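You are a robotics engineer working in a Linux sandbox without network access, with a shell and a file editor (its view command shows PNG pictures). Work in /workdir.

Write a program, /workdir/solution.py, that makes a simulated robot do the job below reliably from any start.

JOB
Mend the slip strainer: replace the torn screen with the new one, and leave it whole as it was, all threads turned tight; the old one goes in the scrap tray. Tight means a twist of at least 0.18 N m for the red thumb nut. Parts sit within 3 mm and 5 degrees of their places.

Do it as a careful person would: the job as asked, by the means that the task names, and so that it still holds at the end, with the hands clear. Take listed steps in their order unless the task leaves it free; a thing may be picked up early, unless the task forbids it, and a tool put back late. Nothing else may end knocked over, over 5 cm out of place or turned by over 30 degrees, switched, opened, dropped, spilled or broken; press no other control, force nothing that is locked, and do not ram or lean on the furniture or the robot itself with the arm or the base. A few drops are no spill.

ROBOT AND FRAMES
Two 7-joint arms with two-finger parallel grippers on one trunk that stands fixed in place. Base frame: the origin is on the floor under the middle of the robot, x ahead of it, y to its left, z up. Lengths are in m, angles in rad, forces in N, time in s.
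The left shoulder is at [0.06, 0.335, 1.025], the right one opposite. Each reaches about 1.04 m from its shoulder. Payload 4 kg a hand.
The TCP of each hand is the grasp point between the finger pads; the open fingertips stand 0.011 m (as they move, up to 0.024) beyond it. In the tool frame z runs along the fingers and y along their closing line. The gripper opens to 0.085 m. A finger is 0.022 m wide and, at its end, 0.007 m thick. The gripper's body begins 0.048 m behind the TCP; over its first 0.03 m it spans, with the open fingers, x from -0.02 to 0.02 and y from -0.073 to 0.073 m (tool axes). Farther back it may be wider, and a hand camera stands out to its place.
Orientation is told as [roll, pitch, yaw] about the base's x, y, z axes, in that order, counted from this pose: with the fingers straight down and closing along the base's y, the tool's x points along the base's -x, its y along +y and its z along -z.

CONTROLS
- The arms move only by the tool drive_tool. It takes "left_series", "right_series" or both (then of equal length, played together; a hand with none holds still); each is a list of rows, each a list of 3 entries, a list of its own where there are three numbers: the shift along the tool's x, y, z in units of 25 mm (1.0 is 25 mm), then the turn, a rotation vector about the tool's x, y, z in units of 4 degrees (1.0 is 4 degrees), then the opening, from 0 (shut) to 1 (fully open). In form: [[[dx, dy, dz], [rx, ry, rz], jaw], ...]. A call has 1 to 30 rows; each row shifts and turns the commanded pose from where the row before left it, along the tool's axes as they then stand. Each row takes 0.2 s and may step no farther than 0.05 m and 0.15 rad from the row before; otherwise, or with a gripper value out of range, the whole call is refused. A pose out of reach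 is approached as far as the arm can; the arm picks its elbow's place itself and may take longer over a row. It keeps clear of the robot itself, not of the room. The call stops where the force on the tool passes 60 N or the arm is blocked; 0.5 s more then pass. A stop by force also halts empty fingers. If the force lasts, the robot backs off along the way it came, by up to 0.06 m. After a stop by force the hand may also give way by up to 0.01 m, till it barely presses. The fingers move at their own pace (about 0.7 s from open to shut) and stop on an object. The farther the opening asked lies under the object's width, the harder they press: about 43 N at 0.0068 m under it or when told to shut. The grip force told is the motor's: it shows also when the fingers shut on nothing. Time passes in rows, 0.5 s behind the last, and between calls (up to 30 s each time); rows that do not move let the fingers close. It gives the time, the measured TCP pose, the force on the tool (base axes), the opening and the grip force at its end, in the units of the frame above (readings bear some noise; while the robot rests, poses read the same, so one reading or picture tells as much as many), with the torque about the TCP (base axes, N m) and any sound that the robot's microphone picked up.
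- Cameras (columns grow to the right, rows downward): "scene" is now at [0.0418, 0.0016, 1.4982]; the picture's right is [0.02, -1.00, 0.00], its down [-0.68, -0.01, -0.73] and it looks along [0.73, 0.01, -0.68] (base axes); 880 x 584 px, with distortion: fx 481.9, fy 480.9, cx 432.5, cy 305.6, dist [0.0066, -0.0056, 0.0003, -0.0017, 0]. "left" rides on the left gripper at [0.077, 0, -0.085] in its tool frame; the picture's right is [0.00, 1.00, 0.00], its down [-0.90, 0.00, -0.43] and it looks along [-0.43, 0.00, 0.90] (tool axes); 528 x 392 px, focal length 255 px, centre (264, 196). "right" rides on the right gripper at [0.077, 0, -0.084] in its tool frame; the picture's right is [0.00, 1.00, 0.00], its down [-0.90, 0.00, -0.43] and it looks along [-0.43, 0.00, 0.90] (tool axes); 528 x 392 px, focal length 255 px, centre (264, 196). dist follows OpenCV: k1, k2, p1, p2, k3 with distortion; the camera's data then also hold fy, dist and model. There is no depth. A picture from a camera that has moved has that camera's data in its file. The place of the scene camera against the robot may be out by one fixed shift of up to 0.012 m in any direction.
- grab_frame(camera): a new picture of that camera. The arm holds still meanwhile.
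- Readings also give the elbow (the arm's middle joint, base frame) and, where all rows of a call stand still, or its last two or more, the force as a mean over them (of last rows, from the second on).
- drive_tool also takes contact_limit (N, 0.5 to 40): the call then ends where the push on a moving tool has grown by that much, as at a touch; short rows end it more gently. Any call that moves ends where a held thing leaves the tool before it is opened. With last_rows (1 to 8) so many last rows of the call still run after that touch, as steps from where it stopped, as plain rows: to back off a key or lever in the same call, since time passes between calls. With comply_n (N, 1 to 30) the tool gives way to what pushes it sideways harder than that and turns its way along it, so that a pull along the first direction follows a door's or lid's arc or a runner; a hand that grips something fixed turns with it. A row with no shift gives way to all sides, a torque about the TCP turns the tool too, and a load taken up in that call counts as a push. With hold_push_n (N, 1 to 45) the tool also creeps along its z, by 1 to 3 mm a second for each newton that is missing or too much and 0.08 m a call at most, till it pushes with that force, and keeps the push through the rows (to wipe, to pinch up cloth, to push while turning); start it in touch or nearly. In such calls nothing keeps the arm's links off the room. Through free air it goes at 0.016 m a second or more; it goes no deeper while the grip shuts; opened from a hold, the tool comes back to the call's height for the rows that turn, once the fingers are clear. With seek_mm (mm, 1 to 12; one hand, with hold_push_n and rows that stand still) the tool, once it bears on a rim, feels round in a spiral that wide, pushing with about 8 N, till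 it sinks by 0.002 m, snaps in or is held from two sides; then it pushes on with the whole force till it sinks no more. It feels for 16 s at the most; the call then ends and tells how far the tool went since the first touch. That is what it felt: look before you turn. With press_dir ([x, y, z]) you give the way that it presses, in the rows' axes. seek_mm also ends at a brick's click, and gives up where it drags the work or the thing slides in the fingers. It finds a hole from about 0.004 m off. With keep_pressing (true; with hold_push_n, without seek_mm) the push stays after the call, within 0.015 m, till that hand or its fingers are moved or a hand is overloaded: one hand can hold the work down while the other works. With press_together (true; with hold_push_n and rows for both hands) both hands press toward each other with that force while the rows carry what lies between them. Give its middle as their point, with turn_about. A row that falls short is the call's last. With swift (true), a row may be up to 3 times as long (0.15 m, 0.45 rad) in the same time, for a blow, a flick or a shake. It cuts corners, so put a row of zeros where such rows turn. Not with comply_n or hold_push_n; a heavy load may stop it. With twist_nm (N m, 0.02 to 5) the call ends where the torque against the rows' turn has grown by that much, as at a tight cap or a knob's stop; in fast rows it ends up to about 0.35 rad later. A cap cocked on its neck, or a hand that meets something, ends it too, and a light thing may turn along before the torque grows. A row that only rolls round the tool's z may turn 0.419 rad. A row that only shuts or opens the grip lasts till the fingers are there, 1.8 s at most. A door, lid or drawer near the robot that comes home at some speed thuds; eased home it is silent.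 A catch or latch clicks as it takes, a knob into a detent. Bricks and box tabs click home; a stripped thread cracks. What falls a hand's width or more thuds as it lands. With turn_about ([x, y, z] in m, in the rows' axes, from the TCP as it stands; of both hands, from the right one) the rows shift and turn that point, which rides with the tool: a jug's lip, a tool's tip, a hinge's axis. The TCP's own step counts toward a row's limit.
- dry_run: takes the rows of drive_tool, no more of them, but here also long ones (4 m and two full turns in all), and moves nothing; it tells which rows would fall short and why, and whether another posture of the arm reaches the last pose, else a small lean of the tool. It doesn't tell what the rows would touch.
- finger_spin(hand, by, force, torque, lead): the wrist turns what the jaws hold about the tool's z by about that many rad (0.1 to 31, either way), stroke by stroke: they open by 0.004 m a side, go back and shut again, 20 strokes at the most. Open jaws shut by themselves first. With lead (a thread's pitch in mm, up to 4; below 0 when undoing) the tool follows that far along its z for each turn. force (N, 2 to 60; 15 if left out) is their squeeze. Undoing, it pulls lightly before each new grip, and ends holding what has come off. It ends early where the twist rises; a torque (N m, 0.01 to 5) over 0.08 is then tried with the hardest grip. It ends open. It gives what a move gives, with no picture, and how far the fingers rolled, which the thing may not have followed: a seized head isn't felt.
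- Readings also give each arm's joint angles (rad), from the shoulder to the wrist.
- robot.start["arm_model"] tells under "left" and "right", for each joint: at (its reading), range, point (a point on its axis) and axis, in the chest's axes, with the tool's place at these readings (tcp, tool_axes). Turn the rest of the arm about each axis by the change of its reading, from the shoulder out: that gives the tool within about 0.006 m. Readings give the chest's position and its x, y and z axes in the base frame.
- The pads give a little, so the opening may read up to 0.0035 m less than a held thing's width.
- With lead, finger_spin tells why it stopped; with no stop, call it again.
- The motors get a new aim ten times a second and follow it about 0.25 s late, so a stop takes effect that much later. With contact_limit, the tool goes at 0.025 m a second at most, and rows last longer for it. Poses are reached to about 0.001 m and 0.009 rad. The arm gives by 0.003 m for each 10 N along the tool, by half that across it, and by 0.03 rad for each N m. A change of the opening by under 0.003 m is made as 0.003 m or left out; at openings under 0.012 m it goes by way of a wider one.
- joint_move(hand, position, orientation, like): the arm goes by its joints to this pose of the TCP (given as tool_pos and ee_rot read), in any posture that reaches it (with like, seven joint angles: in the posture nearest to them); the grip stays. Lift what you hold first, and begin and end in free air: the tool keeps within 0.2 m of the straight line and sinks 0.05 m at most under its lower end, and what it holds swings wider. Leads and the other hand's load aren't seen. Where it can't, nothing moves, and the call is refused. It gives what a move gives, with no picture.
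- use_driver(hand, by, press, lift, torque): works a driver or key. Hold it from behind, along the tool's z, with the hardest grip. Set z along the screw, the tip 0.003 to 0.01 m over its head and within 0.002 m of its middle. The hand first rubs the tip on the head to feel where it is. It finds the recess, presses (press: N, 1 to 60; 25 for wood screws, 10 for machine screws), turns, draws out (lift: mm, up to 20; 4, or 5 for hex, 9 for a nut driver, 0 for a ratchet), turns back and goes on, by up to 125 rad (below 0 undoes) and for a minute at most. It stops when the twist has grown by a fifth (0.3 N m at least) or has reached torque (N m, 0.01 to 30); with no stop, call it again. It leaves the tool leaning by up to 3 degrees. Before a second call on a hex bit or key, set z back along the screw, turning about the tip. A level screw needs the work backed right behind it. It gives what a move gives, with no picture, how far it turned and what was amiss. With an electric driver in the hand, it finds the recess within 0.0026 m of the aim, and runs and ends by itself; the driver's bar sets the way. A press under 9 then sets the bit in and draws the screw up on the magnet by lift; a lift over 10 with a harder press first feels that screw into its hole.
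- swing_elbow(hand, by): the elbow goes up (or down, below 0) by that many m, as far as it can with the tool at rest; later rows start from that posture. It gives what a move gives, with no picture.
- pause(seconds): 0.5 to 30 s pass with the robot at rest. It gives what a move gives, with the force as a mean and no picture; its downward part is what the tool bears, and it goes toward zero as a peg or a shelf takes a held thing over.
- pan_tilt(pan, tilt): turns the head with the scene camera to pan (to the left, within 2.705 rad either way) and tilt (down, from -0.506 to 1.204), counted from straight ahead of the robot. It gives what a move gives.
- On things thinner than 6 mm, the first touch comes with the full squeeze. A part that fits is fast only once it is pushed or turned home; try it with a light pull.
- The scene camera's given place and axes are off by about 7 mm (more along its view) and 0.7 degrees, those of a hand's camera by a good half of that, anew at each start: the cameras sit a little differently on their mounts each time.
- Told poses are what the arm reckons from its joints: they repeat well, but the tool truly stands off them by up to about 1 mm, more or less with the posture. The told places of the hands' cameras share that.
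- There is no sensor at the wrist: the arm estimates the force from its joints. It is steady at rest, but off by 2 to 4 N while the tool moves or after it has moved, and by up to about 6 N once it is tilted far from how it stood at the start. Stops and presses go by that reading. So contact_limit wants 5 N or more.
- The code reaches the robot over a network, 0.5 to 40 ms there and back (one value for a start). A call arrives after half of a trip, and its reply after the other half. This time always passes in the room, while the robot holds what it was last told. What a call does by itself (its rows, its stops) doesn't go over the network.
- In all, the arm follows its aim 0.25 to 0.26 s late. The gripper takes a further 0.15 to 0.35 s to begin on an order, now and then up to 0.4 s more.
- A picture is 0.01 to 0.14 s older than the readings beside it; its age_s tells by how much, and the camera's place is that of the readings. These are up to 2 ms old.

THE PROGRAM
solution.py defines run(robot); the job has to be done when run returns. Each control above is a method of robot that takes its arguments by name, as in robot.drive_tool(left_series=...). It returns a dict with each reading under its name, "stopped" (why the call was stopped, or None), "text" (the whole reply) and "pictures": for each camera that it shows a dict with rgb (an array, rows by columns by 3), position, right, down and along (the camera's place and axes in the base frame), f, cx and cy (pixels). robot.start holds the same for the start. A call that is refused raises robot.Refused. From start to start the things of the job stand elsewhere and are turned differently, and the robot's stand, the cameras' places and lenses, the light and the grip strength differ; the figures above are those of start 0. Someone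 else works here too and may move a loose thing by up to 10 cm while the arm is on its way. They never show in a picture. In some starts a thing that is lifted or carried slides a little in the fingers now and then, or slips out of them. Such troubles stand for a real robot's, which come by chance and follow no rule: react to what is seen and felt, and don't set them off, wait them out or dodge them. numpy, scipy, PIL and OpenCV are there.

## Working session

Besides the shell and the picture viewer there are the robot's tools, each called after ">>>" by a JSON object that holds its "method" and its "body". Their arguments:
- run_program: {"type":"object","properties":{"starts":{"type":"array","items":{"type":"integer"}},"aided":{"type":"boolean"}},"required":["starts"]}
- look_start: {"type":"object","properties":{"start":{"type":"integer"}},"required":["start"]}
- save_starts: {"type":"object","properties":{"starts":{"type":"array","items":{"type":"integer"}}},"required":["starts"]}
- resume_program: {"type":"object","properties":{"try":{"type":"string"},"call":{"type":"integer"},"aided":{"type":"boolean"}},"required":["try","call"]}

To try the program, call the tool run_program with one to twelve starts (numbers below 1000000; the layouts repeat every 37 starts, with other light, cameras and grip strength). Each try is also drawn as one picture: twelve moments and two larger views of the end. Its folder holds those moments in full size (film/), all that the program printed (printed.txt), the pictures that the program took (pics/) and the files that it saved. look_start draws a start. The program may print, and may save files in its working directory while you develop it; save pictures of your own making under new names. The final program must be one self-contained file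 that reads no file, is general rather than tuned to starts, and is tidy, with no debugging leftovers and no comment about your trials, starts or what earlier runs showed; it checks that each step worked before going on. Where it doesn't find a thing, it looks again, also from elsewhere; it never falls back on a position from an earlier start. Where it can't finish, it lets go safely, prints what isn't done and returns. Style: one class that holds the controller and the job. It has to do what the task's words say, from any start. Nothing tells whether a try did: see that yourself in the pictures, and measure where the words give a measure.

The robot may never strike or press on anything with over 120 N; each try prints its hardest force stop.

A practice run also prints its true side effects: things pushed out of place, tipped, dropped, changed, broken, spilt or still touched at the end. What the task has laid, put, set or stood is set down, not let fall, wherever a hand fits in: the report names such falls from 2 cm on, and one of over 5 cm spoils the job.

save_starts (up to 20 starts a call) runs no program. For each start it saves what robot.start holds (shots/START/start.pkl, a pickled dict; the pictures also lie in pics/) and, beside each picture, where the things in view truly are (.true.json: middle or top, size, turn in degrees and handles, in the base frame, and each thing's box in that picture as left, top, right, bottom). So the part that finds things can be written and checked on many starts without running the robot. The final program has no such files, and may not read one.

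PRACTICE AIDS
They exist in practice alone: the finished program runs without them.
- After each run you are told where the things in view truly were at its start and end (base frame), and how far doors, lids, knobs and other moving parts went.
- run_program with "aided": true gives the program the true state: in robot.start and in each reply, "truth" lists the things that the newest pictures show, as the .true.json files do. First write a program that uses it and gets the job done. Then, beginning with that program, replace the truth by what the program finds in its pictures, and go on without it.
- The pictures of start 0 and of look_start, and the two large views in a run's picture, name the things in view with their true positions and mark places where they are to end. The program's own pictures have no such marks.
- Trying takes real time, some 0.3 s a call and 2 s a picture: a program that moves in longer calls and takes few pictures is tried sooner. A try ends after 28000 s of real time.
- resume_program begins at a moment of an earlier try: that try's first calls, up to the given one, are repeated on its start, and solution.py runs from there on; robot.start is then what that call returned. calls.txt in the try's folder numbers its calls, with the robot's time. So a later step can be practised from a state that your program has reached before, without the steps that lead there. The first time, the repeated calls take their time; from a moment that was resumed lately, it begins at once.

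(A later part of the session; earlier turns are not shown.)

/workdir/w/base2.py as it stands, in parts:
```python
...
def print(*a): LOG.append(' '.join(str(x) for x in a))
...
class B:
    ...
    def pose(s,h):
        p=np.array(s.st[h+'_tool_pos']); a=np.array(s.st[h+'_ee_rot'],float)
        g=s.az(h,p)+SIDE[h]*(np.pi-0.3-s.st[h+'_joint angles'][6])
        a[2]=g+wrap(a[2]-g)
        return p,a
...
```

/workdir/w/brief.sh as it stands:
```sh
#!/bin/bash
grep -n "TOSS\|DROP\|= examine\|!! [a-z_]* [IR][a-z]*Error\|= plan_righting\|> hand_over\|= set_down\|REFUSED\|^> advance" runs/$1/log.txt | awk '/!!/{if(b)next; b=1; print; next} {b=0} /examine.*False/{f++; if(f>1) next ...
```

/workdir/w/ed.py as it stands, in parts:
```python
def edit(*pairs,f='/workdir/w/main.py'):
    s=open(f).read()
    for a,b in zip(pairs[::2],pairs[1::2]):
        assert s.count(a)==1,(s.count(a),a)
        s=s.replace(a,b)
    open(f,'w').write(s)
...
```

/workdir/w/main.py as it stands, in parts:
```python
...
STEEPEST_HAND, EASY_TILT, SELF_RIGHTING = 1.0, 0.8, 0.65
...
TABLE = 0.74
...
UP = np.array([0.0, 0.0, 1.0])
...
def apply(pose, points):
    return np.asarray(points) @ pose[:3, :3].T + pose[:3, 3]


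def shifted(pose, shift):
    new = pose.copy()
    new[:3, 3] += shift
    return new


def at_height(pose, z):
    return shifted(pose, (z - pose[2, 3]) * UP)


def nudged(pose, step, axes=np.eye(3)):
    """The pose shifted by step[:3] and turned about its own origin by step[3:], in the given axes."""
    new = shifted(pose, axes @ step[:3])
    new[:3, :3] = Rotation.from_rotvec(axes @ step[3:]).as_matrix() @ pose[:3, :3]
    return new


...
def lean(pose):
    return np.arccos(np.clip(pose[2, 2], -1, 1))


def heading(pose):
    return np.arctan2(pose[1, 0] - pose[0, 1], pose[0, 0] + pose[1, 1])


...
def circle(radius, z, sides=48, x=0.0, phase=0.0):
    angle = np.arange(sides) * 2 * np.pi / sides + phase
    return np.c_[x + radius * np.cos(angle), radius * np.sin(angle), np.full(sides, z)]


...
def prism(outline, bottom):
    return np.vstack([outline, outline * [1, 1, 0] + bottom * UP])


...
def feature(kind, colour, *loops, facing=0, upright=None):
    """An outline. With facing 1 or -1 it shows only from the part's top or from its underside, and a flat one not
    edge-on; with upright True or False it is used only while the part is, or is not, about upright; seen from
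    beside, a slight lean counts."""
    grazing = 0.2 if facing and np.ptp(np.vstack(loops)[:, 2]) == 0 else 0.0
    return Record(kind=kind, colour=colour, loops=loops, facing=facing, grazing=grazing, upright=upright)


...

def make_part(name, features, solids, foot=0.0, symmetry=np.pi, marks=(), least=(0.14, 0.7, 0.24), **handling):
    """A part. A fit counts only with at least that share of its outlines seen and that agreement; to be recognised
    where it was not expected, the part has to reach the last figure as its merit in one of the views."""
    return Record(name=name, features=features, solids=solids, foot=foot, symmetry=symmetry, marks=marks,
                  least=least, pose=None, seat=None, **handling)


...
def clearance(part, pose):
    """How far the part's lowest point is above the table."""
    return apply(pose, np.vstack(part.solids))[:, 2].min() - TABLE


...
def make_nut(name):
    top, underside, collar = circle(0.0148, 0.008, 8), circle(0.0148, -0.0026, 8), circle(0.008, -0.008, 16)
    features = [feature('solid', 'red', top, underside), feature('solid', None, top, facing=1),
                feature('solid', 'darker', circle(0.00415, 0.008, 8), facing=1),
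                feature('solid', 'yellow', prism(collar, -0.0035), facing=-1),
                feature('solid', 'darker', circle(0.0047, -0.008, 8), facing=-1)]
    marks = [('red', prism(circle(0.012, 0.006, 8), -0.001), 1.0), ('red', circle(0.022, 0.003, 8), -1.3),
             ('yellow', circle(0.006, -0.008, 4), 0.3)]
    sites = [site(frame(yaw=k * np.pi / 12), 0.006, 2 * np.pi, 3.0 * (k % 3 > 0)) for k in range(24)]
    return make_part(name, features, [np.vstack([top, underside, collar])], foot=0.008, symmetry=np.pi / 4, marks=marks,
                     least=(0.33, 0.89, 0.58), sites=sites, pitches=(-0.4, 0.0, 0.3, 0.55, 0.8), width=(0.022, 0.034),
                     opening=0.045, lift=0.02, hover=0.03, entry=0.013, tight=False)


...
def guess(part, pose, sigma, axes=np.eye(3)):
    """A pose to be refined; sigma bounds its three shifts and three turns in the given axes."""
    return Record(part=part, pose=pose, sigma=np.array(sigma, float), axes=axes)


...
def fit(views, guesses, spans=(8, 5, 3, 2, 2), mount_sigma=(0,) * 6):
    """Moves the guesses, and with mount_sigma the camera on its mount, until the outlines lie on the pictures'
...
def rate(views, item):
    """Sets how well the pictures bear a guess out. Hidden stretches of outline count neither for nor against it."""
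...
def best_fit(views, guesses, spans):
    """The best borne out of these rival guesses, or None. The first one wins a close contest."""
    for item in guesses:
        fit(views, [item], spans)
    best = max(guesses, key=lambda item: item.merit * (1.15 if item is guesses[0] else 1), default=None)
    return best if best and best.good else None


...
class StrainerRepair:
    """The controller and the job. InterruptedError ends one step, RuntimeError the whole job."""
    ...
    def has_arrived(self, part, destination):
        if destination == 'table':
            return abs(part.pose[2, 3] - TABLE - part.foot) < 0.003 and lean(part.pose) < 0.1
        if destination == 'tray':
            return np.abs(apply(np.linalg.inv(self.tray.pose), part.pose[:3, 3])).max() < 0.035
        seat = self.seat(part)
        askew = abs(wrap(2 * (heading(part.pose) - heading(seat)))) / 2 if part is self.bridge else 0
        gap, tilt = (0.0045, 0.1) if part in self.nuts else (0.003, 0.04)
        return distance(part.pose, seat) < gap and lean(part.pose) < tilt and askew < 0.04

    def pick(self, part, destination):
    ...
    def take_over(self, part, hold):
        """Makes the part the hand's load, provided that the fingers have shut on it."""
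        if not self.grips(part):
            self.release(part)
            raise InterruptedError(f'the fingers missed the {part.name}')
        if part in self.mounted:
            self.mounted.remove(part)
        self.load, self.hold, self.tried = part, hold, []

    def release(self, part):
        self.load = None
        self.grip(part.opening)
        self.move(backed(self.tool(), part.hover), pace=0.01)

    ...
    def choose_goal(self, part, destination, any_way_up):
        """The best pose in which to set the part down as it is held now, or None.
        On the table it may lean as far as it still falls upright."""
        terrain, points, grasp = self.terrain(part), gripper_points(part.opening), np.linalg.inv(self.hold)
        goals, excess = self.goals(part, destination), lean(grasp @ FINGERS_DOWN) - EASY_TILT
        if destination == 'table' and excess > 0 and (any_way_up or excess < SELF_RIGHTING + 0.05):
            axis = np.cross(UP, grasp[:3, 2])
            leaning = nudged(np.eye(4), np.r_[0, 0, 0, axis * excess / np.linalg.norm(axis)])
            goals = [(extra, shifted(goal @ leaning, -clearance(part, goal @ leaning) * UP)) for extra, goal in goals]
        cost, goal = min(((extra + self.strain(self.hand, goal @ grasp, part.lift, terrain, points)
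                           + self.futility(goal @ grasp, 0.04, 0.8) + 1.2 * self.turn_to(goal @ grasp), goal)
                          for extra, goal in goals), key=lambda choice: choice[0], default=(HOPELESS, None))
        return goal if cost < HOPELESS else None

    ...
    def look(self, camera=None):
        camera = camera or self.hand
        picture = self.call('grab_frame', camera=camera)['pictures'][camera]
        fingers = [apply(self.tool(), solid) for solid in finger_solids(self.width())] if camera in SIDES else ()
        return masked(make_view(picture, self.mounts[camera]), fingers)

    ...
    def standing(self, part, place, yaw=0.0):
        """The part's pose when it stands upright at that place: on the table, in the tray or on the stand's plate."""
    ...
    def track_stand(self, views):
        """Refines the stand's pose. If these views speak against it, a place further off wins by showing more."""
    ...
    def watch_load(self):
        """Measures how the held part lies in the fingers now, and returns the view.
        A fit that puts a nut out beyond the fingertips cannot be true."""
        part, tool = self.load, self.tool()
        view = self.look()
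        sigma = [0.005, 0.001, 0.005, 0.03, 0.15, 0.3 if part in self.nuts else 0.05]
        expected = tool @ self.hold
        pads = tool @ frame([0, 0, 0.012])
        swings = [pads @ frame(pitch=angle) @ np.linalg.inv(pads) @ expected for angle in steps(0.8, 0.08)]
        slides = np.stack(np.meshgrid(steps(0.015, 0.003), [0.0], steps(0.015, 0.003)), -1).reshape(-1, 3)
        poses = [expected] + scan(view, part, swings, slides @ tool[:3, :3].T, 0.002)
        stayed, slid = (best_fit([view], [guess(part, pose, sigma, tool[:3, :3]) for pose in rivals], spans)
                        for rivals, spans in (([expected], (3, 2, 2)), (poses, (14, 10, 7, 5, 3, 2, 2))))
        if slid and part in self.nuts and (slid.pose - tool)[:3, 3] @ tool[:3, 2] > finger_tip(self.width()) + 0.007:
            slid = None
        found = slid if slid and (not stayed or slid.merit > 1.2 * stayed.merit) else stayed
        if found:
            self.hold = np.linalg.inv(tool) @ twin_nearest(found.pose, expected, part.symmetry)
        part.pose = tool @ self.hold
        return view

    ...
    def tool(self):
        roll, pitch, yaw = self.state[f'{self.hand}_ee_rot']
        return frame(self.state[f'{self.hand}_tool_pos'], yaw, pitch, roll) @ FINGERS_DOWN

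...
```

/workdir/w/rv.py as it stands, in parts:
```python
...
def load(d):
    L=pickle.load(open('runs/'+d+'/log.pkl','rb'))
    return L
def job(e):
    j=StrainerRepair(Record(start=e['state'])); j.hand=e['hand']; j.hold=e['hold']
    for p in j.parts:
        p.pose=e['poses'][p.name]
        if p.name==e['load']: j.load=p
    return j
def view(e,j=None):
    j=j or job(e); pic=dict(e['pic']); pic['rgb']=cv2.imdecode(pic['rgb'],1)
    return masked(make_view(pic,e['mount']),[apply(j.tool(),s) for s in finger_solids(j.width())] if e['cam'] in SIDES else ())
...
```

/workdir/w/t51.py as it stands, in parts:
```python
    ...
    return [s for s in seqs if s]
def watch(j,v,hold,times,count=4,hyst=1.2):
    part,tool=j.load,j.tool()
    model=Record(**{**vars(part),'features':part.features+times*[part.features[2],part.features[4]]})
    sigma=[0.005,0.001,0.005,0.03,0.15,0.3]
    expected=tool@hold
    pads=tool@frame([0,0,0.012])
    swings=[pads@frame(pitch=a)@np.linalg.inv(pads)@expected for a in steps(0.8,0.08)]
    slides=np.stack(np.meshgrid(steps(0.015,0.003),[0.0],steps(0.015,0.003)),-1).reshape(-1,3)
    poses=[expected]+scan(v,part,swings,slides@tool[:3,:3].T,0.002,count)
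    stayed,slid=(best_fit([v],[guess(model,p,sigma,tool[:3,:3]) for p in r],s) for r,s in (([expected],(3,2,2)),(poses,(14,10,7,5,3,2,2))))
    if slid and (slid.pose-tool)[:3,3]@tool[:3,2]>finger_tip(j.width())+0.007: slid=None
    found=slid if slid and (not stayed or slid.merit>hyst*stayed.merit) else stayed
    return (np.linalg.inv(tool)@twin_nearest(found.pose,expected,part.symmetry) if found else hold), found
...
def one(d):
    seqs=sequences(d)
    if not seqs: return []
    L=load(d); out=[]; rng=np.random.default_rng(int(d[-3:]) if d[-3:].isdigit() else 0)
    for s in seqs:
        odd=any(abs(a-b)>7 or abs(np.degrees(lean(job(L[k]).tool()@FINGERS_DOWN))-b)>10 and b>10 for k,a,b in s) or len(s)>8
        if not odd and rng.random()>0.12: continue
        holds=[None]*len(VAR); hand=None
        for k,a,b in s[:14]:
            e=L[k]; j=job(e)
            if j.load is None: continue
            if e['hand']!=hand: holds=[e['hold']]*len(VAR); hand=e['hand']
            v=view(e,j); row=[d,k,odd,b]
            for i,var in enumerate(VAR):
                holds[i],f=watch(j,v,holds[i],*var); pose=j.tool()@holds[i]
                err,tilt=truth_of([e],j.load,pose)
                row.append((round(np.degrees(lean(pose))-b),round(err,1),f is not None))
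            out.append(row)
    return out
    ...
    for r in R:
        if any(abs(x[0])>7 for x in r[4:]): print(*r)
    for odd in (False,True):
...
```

```bash
cd /workdir; python3 - <<'EOF'
s=open('w/t51.py').read()
s=s.replace("def watch(j,v,hold,times,count=4,hyst=1.2):","""def bf(v,gs,spans,model,cache):
    out=[]
    for g in gs:
        key=(g.pose.round(6).tobytes(),spans)
        if key not in cache:
            fit([v],[g],spans); cache[key]=g.pose
        h=guess(model,cache[key],g.sigma); rate([v],h); out.append(h)
    best=max(out,key=lambda it:it.merit*(1.15 if it is out[0] else 1))
    return best if best.good else None
def watch(j,v,hold,times,count=4,hyst=1.2):""")
s=s.replace("best_fit([v],[guess(model,p,sigma,tool[:3,:3]) for p in r],s)","bf(v,[guess(part,p,sigma,tool[:3,:3]) for p in r],s,model,v.cache)")
s=s.replace("v=view(e,j); row","v=view(e,j); v.cache={}; row").replace("round(err,1)","round(float(err),1)")
s=s.replace("if any(abs(x[0])>7 for x in r[4:])","if any(abs(x[0])>7 for x in r[4:]) and '1088' not in r[0]")
open('w/t52.py','w').write(s)
EOF
time OMP_NUM_THREADS=1 python3 w/t52.py "[(0,),(2,),(4,),(2,7),(4,7)]"
```

```text
020_start1032 53 True 156 (-111, 8.7, True) (-111, 8.7, True) (-111, 8.7, True) (-111, 8.7, True) (-111, 8.7, True)
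020_start1032 54 True 157 (-155, 4.3, True) (-155, 4.3, True) (-155, 4.3, True) (-155, 4.3, True) (-155, 4.3, True)
020_start1032 55 True 157 (-153, 4.3, True) (-153, 4.3, True) (-153, 4.3, True) (-153, 4.3, True) (-153, 4.3, True)
020_start1032 56 True 161 (-159, 3.7, True) (-159, 3.7, True) (-159, 3.7, True) (-159, 3.7, True) (-159, 3.7, True)
020_start1032 57 True 164 (-161, 7.0, True) (-161, 7.0, True) (-161, 7.0, True) (-161, 7.0, True) (-161, 7.0, True)
020_start1032 141 True 180 (-178, 3.8, True) (-178, 3.8, True) (-178, 3.8, True) (-178, 3.8, True) (-178, 3.8, True)
022_start1036 42 True 34 (-19, 1.0, True) (-19, 1.0, True) (-19, 1.0, True) (-19, 1.0, True) (-19, 1.0, True)
022_start1036 90 True 63 (-63, 4.4, False) (-63, 4.4, False) (-63, 4.4, False) (-63, 4.4, False) (-63, 4.4, False)
022_start1036 91 True 63 (-63, 5.1, False) (-63, 5.1, False) (-63, 5.1, False) (-63, 5.1, False) (-63, 5.1, False)
022_start1036 92 True 63 (-61, 2.5, True) (-63, 4.7, False) (-63, 4.7, False) (-63, 4.7, False) (-63, 4.7, False)
022_start1036 93 True 61 (-60, 3.7, True) (-59, 4.1, False) (-59, 4.1, False) (-59, 4.1, False) (-59, 4.1, False)
022_start1036 94 True 61 (-60, 4.1, True) (-59, 4.3, False) (-59, 4.3, False) (-59, 4.3, False) (-59, 4.3, False)
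022_start1037 57 True 27 (0, 1.1, False) (0, 1.1, False) (0, 1.1, False) (-25, 4.9, True) (-25, 4.9, True)
022_start1040 93 True 62 (-15, 2.2, True) (-15, 2.2, True) (-15, 2.2, True) (-15, 2.2, True) (-15, 2.2, True)
027_start1069 86 True 1 (0, 1.5, True) (0, 1.5, True) (12, 9.6, True) (0, 1.5, True) (12, 9.6, True)
032_start1094 161 False 1 (-1, 1.8, True) (-1, 1.8, True) (8, 10.8, True) (-1, 1.8, True) (8, 10.8, True)
035_start1118 45 True 27 (-1, 1.7, False) (1, 1.4, True) (-23, 5.0, True) (1, 1.4, True) (-23, 5.0, True)
035_start1118 46 True 26 (-1, 1.6, False) (1, 1.6, False) (-23, 4.1, False) (1, 1.6, False) (-23, 4.1, False)
035_start1118 57 True 35 (89, 4.1, False) (91, 3.9, False) (1, 1.9, True) (18, 1.3, True) (1, 1.9, True)
035_start1118 79 True 81 (2, 3.0, True) (2, 3.0, True) (11, 6.5, True) (2, 3.0, True) (11, 6.5, True)
035_start1119 75 True 40 (88, 4.8, False) (88, 4.8, False) (88, 4.8, False) (88, 4.8, False) (88, 4.8, False)
035_start1119 128 True 53 (73, 7.0, False) (73, 6.9, False) (73, 6.9, False) (6, 3.4, True) (6, 3.4, True)
035_start1120 41 True 125 (1, 1.3, False) (-1, 1.1, True) (-24, 2.4, True) (-6, 2.6, True) (-6, 2.6, True)
035_start1120 42 True 125 (1, 1.0, False) (-2, 1.8, True) (-23, 2.3, True) (-3, 3.1, True) (-3, 3.1, True)
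035_start1120 43 True 125 (1, 0.9, False) (-4, 1.6, True) (-22, 2.0, True) (-4, 2.3, True) (-4, 2.3, True)
035_start1120 44 True 129 (1, 1.1, False) (-4, 1.5, True) (-21, 2.1, True) (-4, 2.5, True) (-4, 2.5, True)
035_start1120 45 True 129 (1, 1.2, False) (-3, 1.9, True) (-20, 1.7, True) (-4, 2.4, True) (-4, 2.4, True)
035_start1120 108 True 42 (-10, 4.8, True) (-10, 5.0, True) (-30, 4.8, True) (-10, 5.0, True) (12, 10.8, True)
035_start1121 48 True 90 (8, 1.9, True) (8, 1.9, True) (8, 1.9, True) (8, 1.9, True) (8, 1.9, True)
035_start1121 52 True 6 (8, 3.2, False) (8, 3.2, False) (8, 3.2, False) (8, 3.2, False) (8, 3.2, False)
035_start1121 95 True 136 (-3, 2.3, False) (-21, 12.9, True) (-21, 12.9, True) (-21, 12.9, True) (-21, 12.9, True)
035_start1121 96 True 80 (-3, 2.6, False) (-22, 14.1, False) (-22, 14.1, False) (-22, 14.1, False) (-22, 14.1, False)
035_start1121 97 True 25 (12, 3.4, True) (12, 3.4, True) (-24, 1.7, False) (12, 3.4, True) (-24, 1.7, False)
035_start1121 98 True 24 (13, 3.9, True) (13, 3.9, True) (-24, 0.8, False) (13, 3.9, True) (-24, 0.8, False)
035_start1121 99 True 24 (12, 3.9, True) (12, 3.9, True) (-24, 1.7, False) (12, 3.9, True) (-24, 1.7, False)
035_start1121 100 True 39 (-38, 3.4, True) (-38, 3.4, True) (-2, 1.8, False) (-38, 3.4, True) (-2, 1.8, False)
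035_start1121 101 True 39 (-37, 3.2, True) (-37, 3.2, True) (-3, 1.6, False) (-37, 3.2, True) (-3, 1.6, False)
035_start1121 102 True 39 (-37, 3.6, True) (-37, 3.6, True) (-3, 2.2, False) (-37, 3.6, True) (-3, 2.2, False)
035_start1121 103 True 39 (-37, 4.0, True) (-37, 4.0, True) (-3, 2.1, False) (-37, 4.0, True) (-3, 2.1, False)
037_start1124 18 True 20 (9, 5.8, True) (9, 5.8, True) (9, 5.8, True) (9, 5.8, True) (9, 5.8, True)
037_start1132 91 True 0 (38, 1.3, True) (4, 3.4, True) (4, 3.4, True) (1, 2.0, True) (1, 2.0, True)
037_start1132 92 True 0 (38, 1.0, True) (0, 1.6, True) (0, 1.6, True) (1, 1.3, True) (1, 1.3, True)
037_start1132 93 True 0 (38, 1.3, True) (1, 1.1, True) (1, 1.1, True) (1, 1.1, True) (1, 1.1, True)
037_start1132 94 True 0 (38, 1.8, True) (1, 1.8, True) (1, 1.8, True) (1, 1.8, True) (1, 1.8, True)
037_start1132 95 True 0 (39, 1.2, True) (1, 1.2, True) (1, 1.2, True) (1, 1.2, True) (1, 1.2, True)
037_start1132 96 True 0 (38, 1.3, True) (2, 1.0, True) (2, 1.0, True) (2, 1.0, True) (2, 1.0, True)
False 230 bad [0 0 1 0 1] mean tilt [0.4652 0.4652 0.4957 0.4652 0.4957] err med [1.1 1.1 1.1 1.1 1.1] err90 [1.8 1.8 1.8 1.8 1.8] found [0.9957 1.     1.     1.     1.    ]
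True 396 bad [58 54 58 54 53] mean tilt [9.2854 8.8308 8.8409 8.5758 9.3258] err med [1.8 1.8 1.8 1.8 1.8] err90 [4.35 4.45 4.95 4.45 4.95] found [0.8914 0.9015 0.8838 0.9091 0.8939]
real	2m24.642s
user	4m37.070s
sys	0m2.256s
```

```bash
cd /workdir; python3 - <<'EOF'
s=open('w/t52.py').read()
s=s.replace("def watch(j,v,hold,times,count=4,hyst=1.2):","def watch(j,v,hold,ft,times,count=4,hyst=1.2):")
s=s.replace("    sigma=[0.005","    fm=Record(**{**vars(part),'features':part.features+ft*[part.features[2],part.features[4]]})\n    sigma=[0.005")
s=s.replace("guess(part,p,sigma,tool[:3,:3])","guess(fm,p,sigma,tool[:3,:3])").replace("key=(g.pose.round(6).tobytes(),spans)","key=(g.pose.round(6).tobytes(),spans,len(g.part.features))")
s=s.replace("rng.random()>0.12","rng.random()>0.35")
open('w/t53.py','w').write(s)
EOF
time OMP_NUM_THREADS=1 python3 w/t53.py "[(0,0),(0,2),(1,1),(1,2),(2,2)]"
```

```text
020_start1032 53 True 156 (-111, 8.7, True) (-111, 8.7, True) (-112, 8.8, True) (-112, 8.8, True) (-128, 5.3, True)
020_start1032 54 True 157 (-155, 4.3, True) (-155, 4.3, True) (-155, 4.2, True) (-155, 4.2, True) (-146, 4.1, True)
020_start1032 55 True 157 (-153, 4.3, True) (-153, 4.3, True) (-153, 4.2, True) (-153, 4.2, True) (-146, 4.1, True)
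020_start1032 56 True 161 (-159, 3.7, True) (-159, 3.7, True) (-159, 3.7, True) (-159, 3.7, True) (-153, 3.5, True)
020_start1032 57 True 164 (-161, 7.0, True) (-161, 7.0, True) (-163, 6.6, True) (-163, 6.6, True) (-158, 6.1, True)
020_start1032 141 True 180 (-178, 3.8, True) (-178, 3.8, True) (-177, 3.9, True) (-177, 3.9, True) (-177, 4.2, True)
022_start1036 42 True 34 (-19, 1.0, True) (-19, 1.0, True) (-25, 1.5, True) (-12, 3.4, True) (-13, 3.3, True)
022_start1036 90 True 63 (-63, 4.4, False) (-63, 4.4, False) (-63, 4.4, False) (-63, 4.4, False) (-63, 4.4, False)
022_start1036 91 True 63 (-63, 5.1, False) (-63, 5.1, False) (-63, 5.1, False) (-63, 5.1, False) (-63, 5.1, False)
022_start1036 92 True 63 (-61, 2.5, True) (-63, 4.7, False) (-63, 4.7, False) (-63, 4.7, False) (-63, 4.7, False)
022_start1036 93 True 61 (-60, 3.7, True) (-59, 4.1, False) (-59, 4.1, False) (-59, 4.1, False) (-59, 4.1, False)
022_start1036 94 True 61 (-60, 4.1, True) (-59, 4.3, False) (-59, 4.3, False) (-59, 4.3, False) (-59, 4.3, False)
022_start1037 57 True 27 (0, 1.1, False) (0, 1.1, False) (0, 1.2, False) (0, 1.2, False) (-25, 4.9, True)
022_start1040 33 True 19 (-1, 2.3, True) (-1, 2.3, True) (-1, 2.3, True) (29, 2.1, True) (29, 2.1, True)
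022_start1040 93 True 62 (-15, 2.2, True) (-15, 2.2, True) (-1, 0.5, True) (-1, 0.5, True) (-13, 1.6, True)
027_start1069 86 True 1 (0, 1.5, True) (0, 1.5, True) (0, 1.5, True) (0, 1.5, True) (11, 6.5, True)
035_start1118 57 True 35 (89, 4.1, False) (91, 3.9, False) (94, 4.1, False) (94, 4.1, False) (94, 4.2, False)
035_start1119 75 True 40 (88, 4.8, False) (88, 4.8, False) (88, 4.9, False) (88, 4.9, False) (90, 4.9, False)
035_start1119 128 True 53 (73, 7.0, False) (73, 6.9, False) (115, 1.2, True) (74, 7.4, False) (74, 7.6, False)
035_start1120 41 True 125 (1, 1.3, False) (-1, 1.1, True) (-19, 3.7, True) (-3, 1.6, True) (-4, 2.1, True)
035_start1120 42 True 125 (1, 1.0, False) (-2, 1.8, True) (-21, 3.4, True) (-3, 2.6, True) (-5, 4.0, True)
035_start1120 43 True 125 (1, 0.9, False) (-4, 1.6, True) (-20, 2.8, True) (-6, 4.9, True) (-7, 5.6, True)
035_start1120 44 True 129 (1, 1.1, False) (-4, 1.5, True) (-20, 2.5, True) (-2, 4.1, True) (-3, 4.3, True)
035_start1120 45 True 129 (1, 1.2, False) (-3, 1.9, True) (-19, 1.7, True) (-4, 3.4, True) (-4, 4.0, True)
035_start1120 108 True 42 (-10, 4.8, True) (-10, 5.0, True) (-10, 5.2, True) (-10, 5.2, True) (-11, 5.4, True)
035_start1121 48 True 90 (8, 1.9, True) (8, 1.9, True) (8, 1.9, True) (8, 1.9, True) (8, 1.9, True)
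035_start1121 52 True 6 (8, 3.2, False) (8, 3.2, False) (8, 3.2, False) (8, 3.2, False) (8, 3.2, False)
035_start1121 95 True 136 (-3, 2.3, False) (-21, 12.9, True) (-21, 12.9, True) (-21, 12.9, True) (-21, 12.9, True)
035_start1121 96 True 80 (-3, 2.6, False) (-22, 14.1, False) (-22, 14.1, False) (-22, 14.1, False) (-22, 14.1, False)
035_start1121 97 True 25 (12, 3.4, True) (12, 3.4, True) (-9, 2.0, True) (-9, 2.0, True) (-6, 1.9, True)
035_start1121 98 True 24 (13, 3.9, True) (13, 3.9, True) (-12, 1.8, True) (-12, 1.8, True) (-9, 1.9, True)
035_start1121 99 True 24 (12, 3.9, True) (12, 3.9, True) (-12, 1.5, True) (-12, 1.5, True) (-10, 1.7, True)
035_start1121 100 True 39 (-38, 3.4, True) (-38, 3.4, True) (-8, 1.3, True) (-8, 1.3, True) (-2, 1.0, True)
035_start1121 101 True 39 (-37, 3.2, True) (-37, 3.2, True) (-8, 1.4, True) (-8, 1.4, True) (0, 1.0, True)
035_start1121 102 True 39 (-37, 3.6, True) (-37, 3.6, True) (-7, 1.9, True) (-7, 1.9, True) (1, 2.2, True)
035_start1121 103 True 39 (-37, 4.0, True) (-37, 4.0, True) (-6, 2.7, True) (-6, 2.7, True) (2, 2.5, True)
035_start1122 73 True 163 (-4, 2.1, True) (-4, 2.1, True) (-12, 4.7, True) (-12, 4.7, True) (-12, 4.9, True)
037_start1124 18 True 20 (9, 5.8, True) (9, 5.8, True) (11, 5.7, True) (11, 5.7, True) (-3, 0.6, True)
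037_start1132 91 True 0 (38, 1.3, True) (4, 3.4, True) (0, 2.4, True) (0, 2.4, True) (0, 2.2, True)
037_start1132 92 True 0 (38, 1.0, True) (0, 1.6, True) (1, 1.2, True) (1, 1.2, True) (1, 1.2, True)
037_start1132 93 True 0 (38, 1.3, True) (1, 1.1, True) (1, 1.0, True) (1, 1.0, True) (1, 1.0, True)
037_start1132 94 True 0 (38, 1.8, True) (1, 1.8, True) (1, 1.7, True) (1, 1.7, True) (1, 1.7, True)
037_start1132 95 True 0 (39, 1.2, True) (1, 1.2, True) (1, 1.2, True) (1, 1.2, True) (2, 1.2, True)
037_start1132 96 True 0 (38, 1.3, True) (2, 1.0, True) (2, 1.0, True) (2, 1.0, True) (2, 1.0, True)
False 629 bad [0 0 0 0 0] mean tilt [0.4404 0.4404 0.4626 0.4626 0.4865] err med [1.2 1.2 1.2 1.2 1.2] err90 [1.9  1.9  1.9  1.9  1.92] found [0.9984 1.     1.     1.     1.    ]
True 396 bad [58 54 57 53 52] mean tilt [9.2854 8.8308 8.9419 8.6995 8.7399] err med [1.8 1.8 1.7 1.8 1.8] err90 [4.35 4.45 4.8  5.1  5.15] found [0.8914 0.9015 0.9015 0.899  0.9066]
real	4m58.177s
user	9m36.056s
sys	0m3.765s
```

```bash
cd /workdir; for s in 1124 1131 1134; do echo == $s; w/brief.sh 037_start$s 150 | grep -v "set_down True"; cat runs/037_start$s/printed.txt; done; cat w/ed.py w/build.sh
```

```text
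== 1124
49:> advance first nut table
137:> advance second nut table
230:> advance brush bridge table
299:> advance first nut table
360:> advance torn screen tray
439:> advance new screen seat
518:> advance brush bridge seat
601:> advance second nut seat
675:> advance second nut seat
755:> advance first nut seat
823:> advance first nut seat
The strainer is mended and the torn screen lies in the scrap tray.
calls 474 time 1500 cpu 58
== 1131
49:> advance first nut table
131:> advance second nut table
225:> advance brush bridge table
302:> advance torn screen tray
375:> advance new screen seat
480:> advance brush bridge seat
556:> advance second nut seat
629:> advance second nut seat
710:> advance first nut seat
774:> advance first nut seat
The strainer is mended and the torn screen lies in the scrap tray.
calls 455 time 1467 cpu 57
== 1134
49:> advance first nut table
139:> advance second nut table
237:> advance brush bridge table
309:> advance torn screen tray
392:> advance new screen seat
467:> advance brush bridge seat
538:> advance second nut seat
606:> advance second nut seat
688:> advance first nut seat
772:> advance first nut seat
The strainer is mended and the torn screen lies in the scrap tray.
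calls 465 time 1506 cpu 54
def edit(*pairs,f='/workdir/w/main.py'):
    s=open(f).read()
    for a,b in zip(pairs[::2],pairs[1::2]):
        assert s.count(a)==1,(s.count(a),a)
        s=s.replace(a,b)
    open(f,'w').write(s)
def between(a,b,new,f='/workdir/w/main.py'):
    s=open(f).read(); assert s.count(a)==1,(s.count(a),a)
    i=s.index(a); j=s.index(b,i+len(a)); open(f,'w').write(s[:i]+new+s[j:])
#!/bin/bash
cd /workdir
if [ "$1" = final ]; then cp w/main.py solution.py; else cat w/main.py w/hook.py > solution.py; [ -n "$1" ] && cat "$1" >> solution.py; fi
python3 -c "import solution" && rm -f log.txt && echo built
```

```bash
cd /workdir; sed -n 49,137p runs/037_start1124/log.txt | grep -v "\. fit" | cut -c1-190 | tail -48; sed -n 299,360p runs/037_start1124/log.txt | grep -v "\. fit" | cut -c1-190 | head -20; grep -h "^calls" runs/037*/printed.txt | tr '\n' ';'
```

```text
    #44 drive_ r3  t 165 [ 0.677  -0.1321  0.8948] [ 0.    0.   -2.52] F [ 1.  1. -2.] w 0.0456 j7 0.25  
    #45 drive_ r3  t 166 [ 0.677  -0.1321  0.8949] [ 0.    0.   -2.52] F [ 1.  1. -2.] w 0.0456 j7 0.25  
  = straddle None [0.6770 -0.1324 0.8772 y60 l0.0] ERR [1.0, -0.4, -0.8] yaw 0.0 tilt 0 (0.1s)
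  #46 finger r {'by': -31, 'force': 30, 'torque': 0.6, 'lead': -1.25} t 244 [ 0.6769 -0.1321  0.8979] [-0.01 -0.    0.27] F [-1.  1. -2.] w 0.0443 j7 2.86  fingers rolled: -15.359; strokes: 
  > straddle first thumb nut
    #47 drive_ r25  t 249 [ 0.6769 -0.1325  0.8956] [-0.    0.   -2.52] F [ 1. -1. -2.] w 0.0443 j7 0.29  
    #48 look right (pic 12)
    = track_stand True [0.6830 -0.0476 0.7400 y86 l0.0] ERR [1.0, -0.6, -0.0] yaw -0.2 tilt 0 (0.0s)
    #49 drive_ r3  t 251 [ 0.6768 -0.1323  0.8958] [ 0.01  0.   -2.53] F [-0. -1. -1.] w 0.0443 j7 0.28  
    #50 drive_ r3  t 252 [ 0.6769 -0.1323  0.8958] [ 0.   -0.   -2.53] F [-1.  0. -1.] w 0.0443 j7 0.28  
    #51 drive_ r1 {'contact_limit': 8} t 252 [ 0.6779 -0.1329  0.898 ] [-0.    0.   -2.52] F [-2.  1. -0.] w 0.0443 j7 0.29  
    #52 drive_ r3  t 254 [ 0.6765 -0.132   0.8979] [-0.    0.01 -2.53] F [ 0. -0.  1.] w 0.0443 j7 0.28  
    #53 drive_ r3  t 255 [ 0.6766 -0.1319  0.8979] [ 0.   -0.   -2.53] F [-0. -0.  0.] w 0.0443 j7 0.28  
  = straddle None [0.6771 -0.1326 0.8801 y85 l0.0] ERR [1.1, -0.6, -0.9] yaw -0.0 tilt 0 (0.2s)
  #54 finger r {'by': -31, 'force': 30, 'torque': 0.6, 'lead': -1.25} t 314 [ 0.6758 -0.1324  0.9055] [-0.   -0.    0.09] F [ 1.  0. -2.] w 0.0275 j7 2.70 it has come off its thread and is s
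  #55 drive_ r5  t 316 [ 0.6757 -0.1324  0.9052] [-0.   -0.    0.09] F [ 1.  0. -2.] w 0.0275 j7 2.70  
  > place first thumb nut table
    #56 drive_ r6  t 318 [ 0.6767 -0.132   0.9238] [-0.   -0.    0.09] F [ 1.  1. -3.] w 0.0275 j7 2.71  
    #57 look right (pic 13)
    = watch_load [0.6774 -0.1321 0.9055 y5 l0.7] ERR [0.4, -0.1, -1.5] yaw 0.4 tilt 1 hold [-0.0006 -0.0001  0.0183] (0.2s)
    = plan brush bridge table right lean 0.25 [0.6100 0.1200 0.7960 y60 l0.0] (0.3s)
    = choose_goal table [0.5800 -0.1700 0.7480 y-30 l0.0] (0.6s)
    > set_down first thumb nut table
      #58 drive_ r5  t 320 [ 0.6216 -0.1529  0.923 ] [ 0.   -0.01 -0.25] F [-0. -0. -2.] w 0.0275 j7 2.33  
      #59 look right (pic 14)
      = watch_load [0.6230 -0.1535 0.9051 y-14 l0.5] ERR [1.0, -0.5, -0.9] yaw -0.4 tilt 0 hold [-0.0012 -0.0002  0.0179] (0.2s)
      #60 drive_ r6  t 322 [ 0.6215 -0.1527  0.8762] [ 0.   -0.01 -0.25] F [ 0.  1. -1.] w 0.0275 j7 2.31  
      #61 drive_ r5  t 324 [ 0.5793 -0.1703  0.8762] [ 0.01 -0.01 -0.53] F [-1.  1.  0.] w 0.0275 j7 2.05  
      #62 look right (pic 15)
      = watch_load [0.5802 -0.1702 0.8586 y-30 l0.5] ERR [0.2, -0.2, -0.4] yaw 0.1 tilt 0 hold [-0.0006  0.0004  0.0176] (0.2s)
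      #63 drive_ r8  t 326 [ 0.579  -0.1694  0.791 ] [ 0.01 -0.01 -0.53] F [ 0.  1. -1.] w 0.0275 j7 2.00  
      #64 look right (pic 16)
      = watch_load [0.5796 -0.1694 0.7734 y-30 l0.8] ERR [0.6, 0.6, -0.6] yaw -0.1 tilt 0 hold [-0.0003  0.0002  0.0176] (0.2s)
      #65 drive_ r3  t 327 [ 0.5795 -0.1694  0.791 ] [ 0.01 -0.02 -0.53] F [-0.  1. -2.] w 0.0275 j7 1.98  
      #66 drive_ r3 {'contact_limit': 8} t 328 [ 0.579  -0.1702  0.7775] [ 0.02 -0.02 -0.53] F [0. 1. 0.] w 0.0275 j7 1.98  
      #67 drive_ r3  t 330 [ 0.5789 -0.1702  0.7774] [ 0.01 -0.02 -0.52] F [-0.  2.  0.] w 0.0275 j7 1.98  
      #68 look right (pic 17)
      = watch_load [0.5791 -0.1696 0.7612 y-30 l1.2] ERR [-0.9, 0.4, 0.2] yaw 0.5 tilt 1 hold [0.0005 0.0005 0.0162] (0.2s)
      #69 drive_ r3  t 331 [ 0.58   -0.1706  0.7764] [ 0.01 -0.04 -0.53] F [ 2.  3. -1.] w 0.0275 j7 1.96  
      #70 drive_ r14 {'contact_limit': 6} t 334 [ 0.5798 -0.1707  0.7672] [ 0.01 -0.04 -0.53] F [2. 2. 0.] w 0.0275 j7 1.95 stopped in row 10 (right hand): the force on the tool changed by a
      #71 look right (pic 18)
      = watch_load [0.5761 -0.1678 0.7463 y-31 l31.3] ERR [4.1, -1.8, -3.7] yaw 0.1 tilt 20 hold [0.0056 0.0004 0.0207] (0.2s)
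    = set_down True (0.9s)
    #72 drive_ r5  t 336 [ 0.5798 -0.1706  0.7673] [ 0.01 -0.04 -0.53] F [ 2.  2. -0.] w 0.0451 j7 1.95  
    #73 drive_ r6  t 337 [ 0.5795 -0.17    0.7969] [ 0.01 -0.04 -0.53] F [ 1.  2. -1.] w 0.0456 j7 1.97  
    #74 look right (pic 19)
    = track first thumb nut True [0.5772 -0.1679 0.7510 y-31 l31.2] ERR [1.2, 0.1, 3.0] yaw -1.4 tilt 0 (0.0s)
> advance second thumb nut table
> advance first thumb nut table
  > pick first thumb nut table
    = plan brush bridge table right lean 0.25 [0.6100 0.1200 0.7960 y60 l0.0] (0.3s)
    = plan first thumb nut table right lean 0.24 [0.5800 -0.1700 0.7480 y-15 l0.0] (0.5s)
    > close_in first thumb nut
      #158 drive_ r4  t 654 [0.6095 0.1192 0.8823] [-0.01  0.24 -2.1 ] F [ 1.  2. -0.] w 0.0473 j7 0.37  
      #159 drive_ r15  t 657 [ 0.5732 -0.164   0.8822] [0.  0.3 2.6] F [ 0.  3. -2.] w 0.0443 j7 -0.90  
      #160 drive_ r4  t 658 [ 0.5715 -0.1655  0.8603] [0.  0.3 2.6] F [2. 1. 1.] w 0.0443 j7 -0.90  
      #161 look right (pic 40)
      = track first thumb nut True [0.5781 -0.1690 0.7510 y-31 l31.1] ERR [2.1, -1.0, 3.0] yaw -1.3 tilt 0 (0.0s)
      #162 drive_ r12 {'contact_limit': 8} t 662 [ 0.5731 -0.1657  0.7996] [-0.    0.3   2.59] F [-0.  3.  1.] w 0.0443 j7 -0.90  
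      #163 drive_ r3  t 663 [ 0.5729 -0.1657  0.8015] [-0.    0.3   2.59] F [-0.  2.  0.] w 0.0443 j7 -0.90  
      #164 drive_ r3  t 664 [ 0.5726 -0.1663  0.8003] [0.   0.29 2.6 ] F [ 2.  3. -0.] w 0.0443 j7 -0.90  
      #165 look right (pic 41)
      = track first thumb nut True [0.5774 -0.1680 0.7510 y-30 l31.1] ERR [1.4, -0.0, 3.0] yaw -0.1 tilt 0 (0.0s)
      #166 drive_ r3  t 665 [ 0.5719 -0.1649  0.8014] [-0.01  0.3   2.61] F [ 1.  1. -0.] w 0.0443 j7 -0.89  
      #167 drive_ r3  t 666 [ 0.5724 -0.1648  0.7999] [-0.    0.3   2.62] F [0. 0. 0.] w 0.0443 j7 -0.87  
      #168 drive_ r6 {'contact_limit': 8} t 668 [ 0.5719 -0.166   0.7707] [-0.    0.3   2.61] F [ 0.  1. -1.] w 0.0443 j7 -0.89  
      #169 drive_ r3  t 669 [ 0.5719 -0.1649  0.7707] [-0.01  0.3   2.61] F [1. 1. 0.] w 0.0443 j7 -0.89  
      #170 look right (pic 42)
calls 474 time 1500 cpu 58;calls 435 time 1425 cpu 57;calls 439 time 1394 cpu 57;calls 428 time 1468 cpu 57;calls 433 time 1421 cpu 55;calls 435 time 1444 cpu 60;calls 426 time 1409 cpu 53;calls 455 time 1467 cpu 57;calls 386 time 1028 cpu 61;calls 447 time 1486 cpu 56;calls 465 time 1506 cpu 54;calls 430 time 1440 cpu 57;
```

```bash
cd /workdir/w; python3 - <<'EOF'
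from ed import *
edit('''def make_part(name, features, solids, foot=0.0, symmetry=np.pi, marks=(), least=(0.14, 0.7, 0.24), **handling):
    """A part. A fit counts only with at least that share of its outlines seen and that agreement; to be recognised
    where it was not expected, the part has to reach the last figure as its merit in one of the views."""
    return Record(name=name, features=features, solids=solids, foot=foot, symmetry=symmetry, marks=marks,
                  least=least, pose=None, seat=None, **handling)
''','''def make_part(name, features, solids, foot=0.0, symmetry=np.pi, marks=(), bores=(), least=(0.14, 0.7, 0.24),
              **handling):
    """A part. A fit counts only with at least that share of its outlines seen and that agreement; to be recognised
    where it was not expected, the part has to reach the last figure as its merit in one of the views."""
    return Record(name=name, features=[*features, *bores], solids=solids, foot=foot, symmetry=symmetry, marks=marks,
                  bores=bores, least=least, pose=None, seat=None, **handling)


def close_up(part):
    """The part as it is fitted in the fingers. Its bores count threefold: a nut's silhouette hardly shows its lean."""
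    return Record(**{**vars(part), 'features': [*part.features, *part.bores, *part.bores]})
''',
'''                feature('solid', 'darker', circle(0.00415, 0.008, 8), facing=1),
                feature('solid', 'yellow', prism(collar, -0.0035), facing=-1),
                feature('solid', 'darker', circle(0.0047, -0.008, 8), facing=-1)]
''','''                feature('solid', 'yellow', prism(collar, -0.0035), facing=-1)]
    bores = [feature('solid', 'darker', circle(0.00415, 0.008, 8), facing=1),
             feature('solid', 'darker', circle(0.0047, -0.008, 8), facing=-1)]
''',
'''                     least=(0.33, 0.89, 0.58), sites=sites, pitches=(-0.4, 0.0, 0.3, 0.55, 0.8), width=(0.022, 0.034),
                     opening=0.045, lift=0.02, hover=0.03, entry=0.013, tight=False)
''','''                     bores=bores, least=(0.33, 0.89, 0.58), sites=sites, pitches=(-0.4, 0.0, 0.3, 0.55, 0.8),
                     width=(0.022, 0.034), opening=0.045, lift=0.02, hover=0.03, entry=0.013, tight=False)
''',
'''        stayed, slid = (best_fit([view], [guess(part, pose, sigma, tool[:3, :3]) for pose in rivals], spans)
''','''        stayed, slid = (best_fit([view], [guess(close_up(part), pose, sigma, tool[:3, :3]) for pose in rivals], spans)
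''',
'''        self.release(part)
        view = self.look()
        if destination == 'seat':
            self.track_stand([view])
''','''        self.release(part)
        view = self.look()
        if destination == 'seat':
            self.track_stand([view])
        elif part in self.nuts and lean(part.pose) < SELF_RIGHTING:
            part.pose = self.standing(part, part.pose[:2, 3], heading(part.pose))
''',
'''        On the table it may lean as far as it still falls upright."""
''','''        On the table it may lean as far as it still falls upright, and stay a little higher for the fingers' sake."""
''',
'''        if destination == 'table' and excess > 0 and (any_way_up or excess < SELF_RIGHTING + 0.05):
            axis = np.cross(UP, grasp[:3, 2])
            leaning = nudged(np.eye(4), np.r_[0, 0, 0, axis * excess / np.linalg.norm(axis)])
            goals = [(extra, shifted(goal @ leaning, -clearance(part, goal @ leaning) * UP)) for extra, goal in goals]
''','''        if destination == 'table':
            resting = np.eye(4)
            if excess > 0 and (any_way_up or excess < SELF_RIGHTING + 0.05):
                axis = np.cross(UP, grasp[:3, 2])
                resting = nudged(resting, np.r_[0, 0, 0, axis * excess / np.linalg.norm(axis)])
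            resting = shifted(resting, -clearance(part, resting) * UP)
            overhang = np.clip(TABLE - 0.002 - apply(resting @ grasp, points)[:, 2].min(), 0, 0.01)
            goals = [(extra, at_height(goal @ resting, resting[2, 3] + overhang)) for extra, goal in goals]
''')
EOF
cd ..; awk 'length>120' w/main.py; cat > w/t54.py <<'EOF'
from t14 import *
import importlib.util
sp=importlib.util.spec_from_file_location('old','w/main_v12.py'); O=importlib.util.module_from_spec(sp); sp.loader.exec_module(O)
for d,ks in (('037_start1132',(13,14,17,25,35,74,87,88,91)),('035_start1121',(48,95,97)),('022_start1036',(42,90))):
    L=load(d)
    for k in ks:
        e=L[k]; j=job(e); j.ceiling=pickle.load(open('runs/'+d+'/map.pkl','rb'))['ceiling']; p=j.load
        if p is None: continue
        p.pose=e['after'][p.name]; j.hold=np.linalg.inv(j.tool())@p.pose
        r=[]
        for f in (O.StrainerRepair.choose_goal,M.StrainerRepair.choose_goal):
            for anyway in (False,True):
                g=f(j,p,'table',anyway); r.append(None if g is None else '%s l%.0f'%(g[:3,3],np.degrees(lean(g))))
        print(d,k,p.name[:6],r)
EOF
python3 w/t54.py
```

```text
037_start1132 13 first  ['[0.56  0.3   0.748] l0', '[0.56  0.3   0.748] l0', '[0.56  0.3   0.748] l0', '[0.56  0.3   0.748] l0']
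037_start1132 14 first  ['[0.56  0.3   0.748] l0', '[0.56  0.3   0.748] l0', '[0.56  0.3   0.748] l0', '[0.56  0.3   0.748] l0']
037_start1132 17 first  ['[0.55  0.3   0.748] l0', '[0.55  0.3   0.748] l0', '[0.55  0.3   0.748] l0', '[0.55  0.3   0.748] l0']
037_start1132 25 second ['[0.73  0.12  0.748] l0', '[0.73  0.12  0.748] l0', '[0.73  0.12  0.748] l0', '[0.73  0.12  0.748] l0']
037_start1132 35 brush  ['[0.69  0.28  0.796] l0', '[0.69  0.28  0.796] l0', '[0.69  0.28  0.796] l0', '[0.69  0.28  0.796] l0']
037_start1132 74 second ['[0.73  0.12  0.748] l0', '[0.73  0.12  0.748] l0', '[0.73  0.12  0.748] l0', '[0.73  0.12  0.748] l0']
037_start1132 87 second [None, None, '[0.73   0.12   0.7491] l0', '[0.73   0.12   0.7491] l0']
037_start1132 88 second [None, None, '[0.73 0.13 0.75] l0', '[0.73 0.13 0.75] l0']
037_start1132 91 second [None, None, '[0.73   0.13   0.7496] l0', '[0.73   0.13   0.7496] l0']
035_start1121 48 first  ['[ 0.59   -0.06    0.7487] l5', '[ 0.59   -0.06    0.7487] l5', '[ 0.59   -0.06    0.7487] l5', '[ 0.59   -0.06    0.7487] l5']
035_start1121 95 first  [None, '[ 0.59   -0.05    0.7546] l66', None, '[ 0.59   -0.05    0.7546] l66']
035_start1121 97 first  [None, None, '[ 0.6    -0.05    0.7492] l0', '[ 0.6    -0.05    0.7492] l0']
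022_start1036 42 first  ['[0.65  0.22  0.748] l0', '[0.65  0.22  0.748] l0', '[0.65  0.22  0.748] l0', '[0.65  0.22  0.748] l0']
022_start1036 90 first  ['[ 0.56  -0.1    0.748] l0', '[ 0.56  -0.1    0.748] l0', '[ 0.56  -0.1    0.748] l0', '[ 0.56  -0.1    0.748] l0']
```

```bash
cd /workdir; cp w/main.py w/main_v13.py; w/build.sh
```

```text
built
```

>>> {"method": "run_program", "body": {"starts": [1132,1124], "aided": true}}

```text
start 1132: the program ran to its end; ended at 1470 s after 465 calls; force stops 0; side effects: none; picture: runs/038_start1132/film.png
truly, at the start (base frame, m): strainer stand middle [0.591, 0.126, 0.811], turned -80.0 degrees; new screen middle [0.818, 0.257, 0.76], turned 94.0 degrees; brush bridge middle [0.591, 0.126, 0.853], turned -80.0 degrees; red thumb nut middle [0.576, 0.21, 0.876], turned -80.0 degrees; red thumb nut middle [0.605, 0.043, 0.876], turned -80.0 degrees; torn screen middle [0.591, 0.126, 0.827], turned -80.0 degrees; mend scrap top [0.673, -0.125, 0.744], turned -89.0 degrees; square rod middle [0.605, 0.374, 0.781], turned -90.0 degrees; square rod middle [0.605, 0.41, 0.781], turned -90.0 degrees; square rod middle [0.605, 0.446, 0.781], turned -90.0 degrees; rod block middle [0.605, 0.41, 0.752], turned -90.0 degrees; scrap tray middle [0.673, -0.125, 0.754], turned -89.0 degrees; upturned bud vase middle [0.745, 0.41, 0.799], turned -90.0 degrees
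truly, at the end (base frame, m): strainer stand middle [0.591, 0.126, 0.811], turned -80.0 degrees; new screen middle [0.591, 0.126, 0.827], turned 85.0 degrees; brush bridge middle [0.591, 0.127, 0.853], turned -80.0 degrees; red thumb nut middle [0.576, 0.21, 0.876], turned 157.0 degrees; red thumb nut middle [0.605, 0.043, 0.876], turned 135.0 degrees; torn screen middle [0.673, -0.124, 0.764], turned -120.0 degrees; mend scrap top [0.673, -0.125, 0.744], turned -89.0 degrees; square rod middle [0.605, 0.446, 0.781], turned -90.0 degrees; square rod middle [0.605, 0.41, 0.781], turned -90.0 degrees; square rod middle [0.605, 0.374, 0.781], turned -90.0 degrees; rod block middle [0.605, 0.41, 0.752], turned -90.0 degrees
The strainer is mended and the torn screen lies in the scrap tray.
calls 465 time 1470 cpu 53

start 1124: the program ran to its end; ended at 1434 s after 424 calls; force stops 0; side effects: none; picture: runs/038_start1124/film.png
truly, at the start (base frame, m): strainer stand middle [0.682, -0.047, 0.811], turned -94.0 degrees; new screen middle [0.749, 0.168, 0.76], turned 7.0 degrees; brush bridge middle [0.682, -0.047, 0.853], turned -94.0 degrees; red thumb nut middle [0.687, 0.038, 0.876], turned -94.0 degrees; red thumb nut middle [0.676, -0.132, 0.876], turned -94.0 degrees; torn screen middle [0.682, -0.047, 0.827], turned -94.0 degrees; mend scrap top [0.7, -0.278, 0.744], turned -90.0 degrees; scrap tray middle [0.7, -0.278, 0.754], turned -90.0 degrees; square rod middle [0.655, 0.274, 0.781], turned -90.0 degrees; square rod middle [0.655, 0.31, 0.781], turned -90.0 degrees
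truly, at the end (base frame, m): strainer stand middle [0.682, -0.047, 0.811], turned -94.0 degrees; new screen middle [0.681, -0.047, 0.827], turned -58.0 degrees; brush bridge middle [0.682, -0.046, 0.853], turned -94.0 degrees; red thumb nut middle [0.687, 0.038, 0.876], turned 94.0 degrees; red thumb nut middle [0.676, -0.132, 0.876], turned -36.0 degrees; torn screen middle [0.7, -0.275, 0.764], turned -104.0 degrees; mend scrap top [0.7, -0.278, 0.744], turned -90.0 degrees
The strainer is mended and the torn screen lies in the scrap tray.
calls 424 time 1434 cpu 51
```

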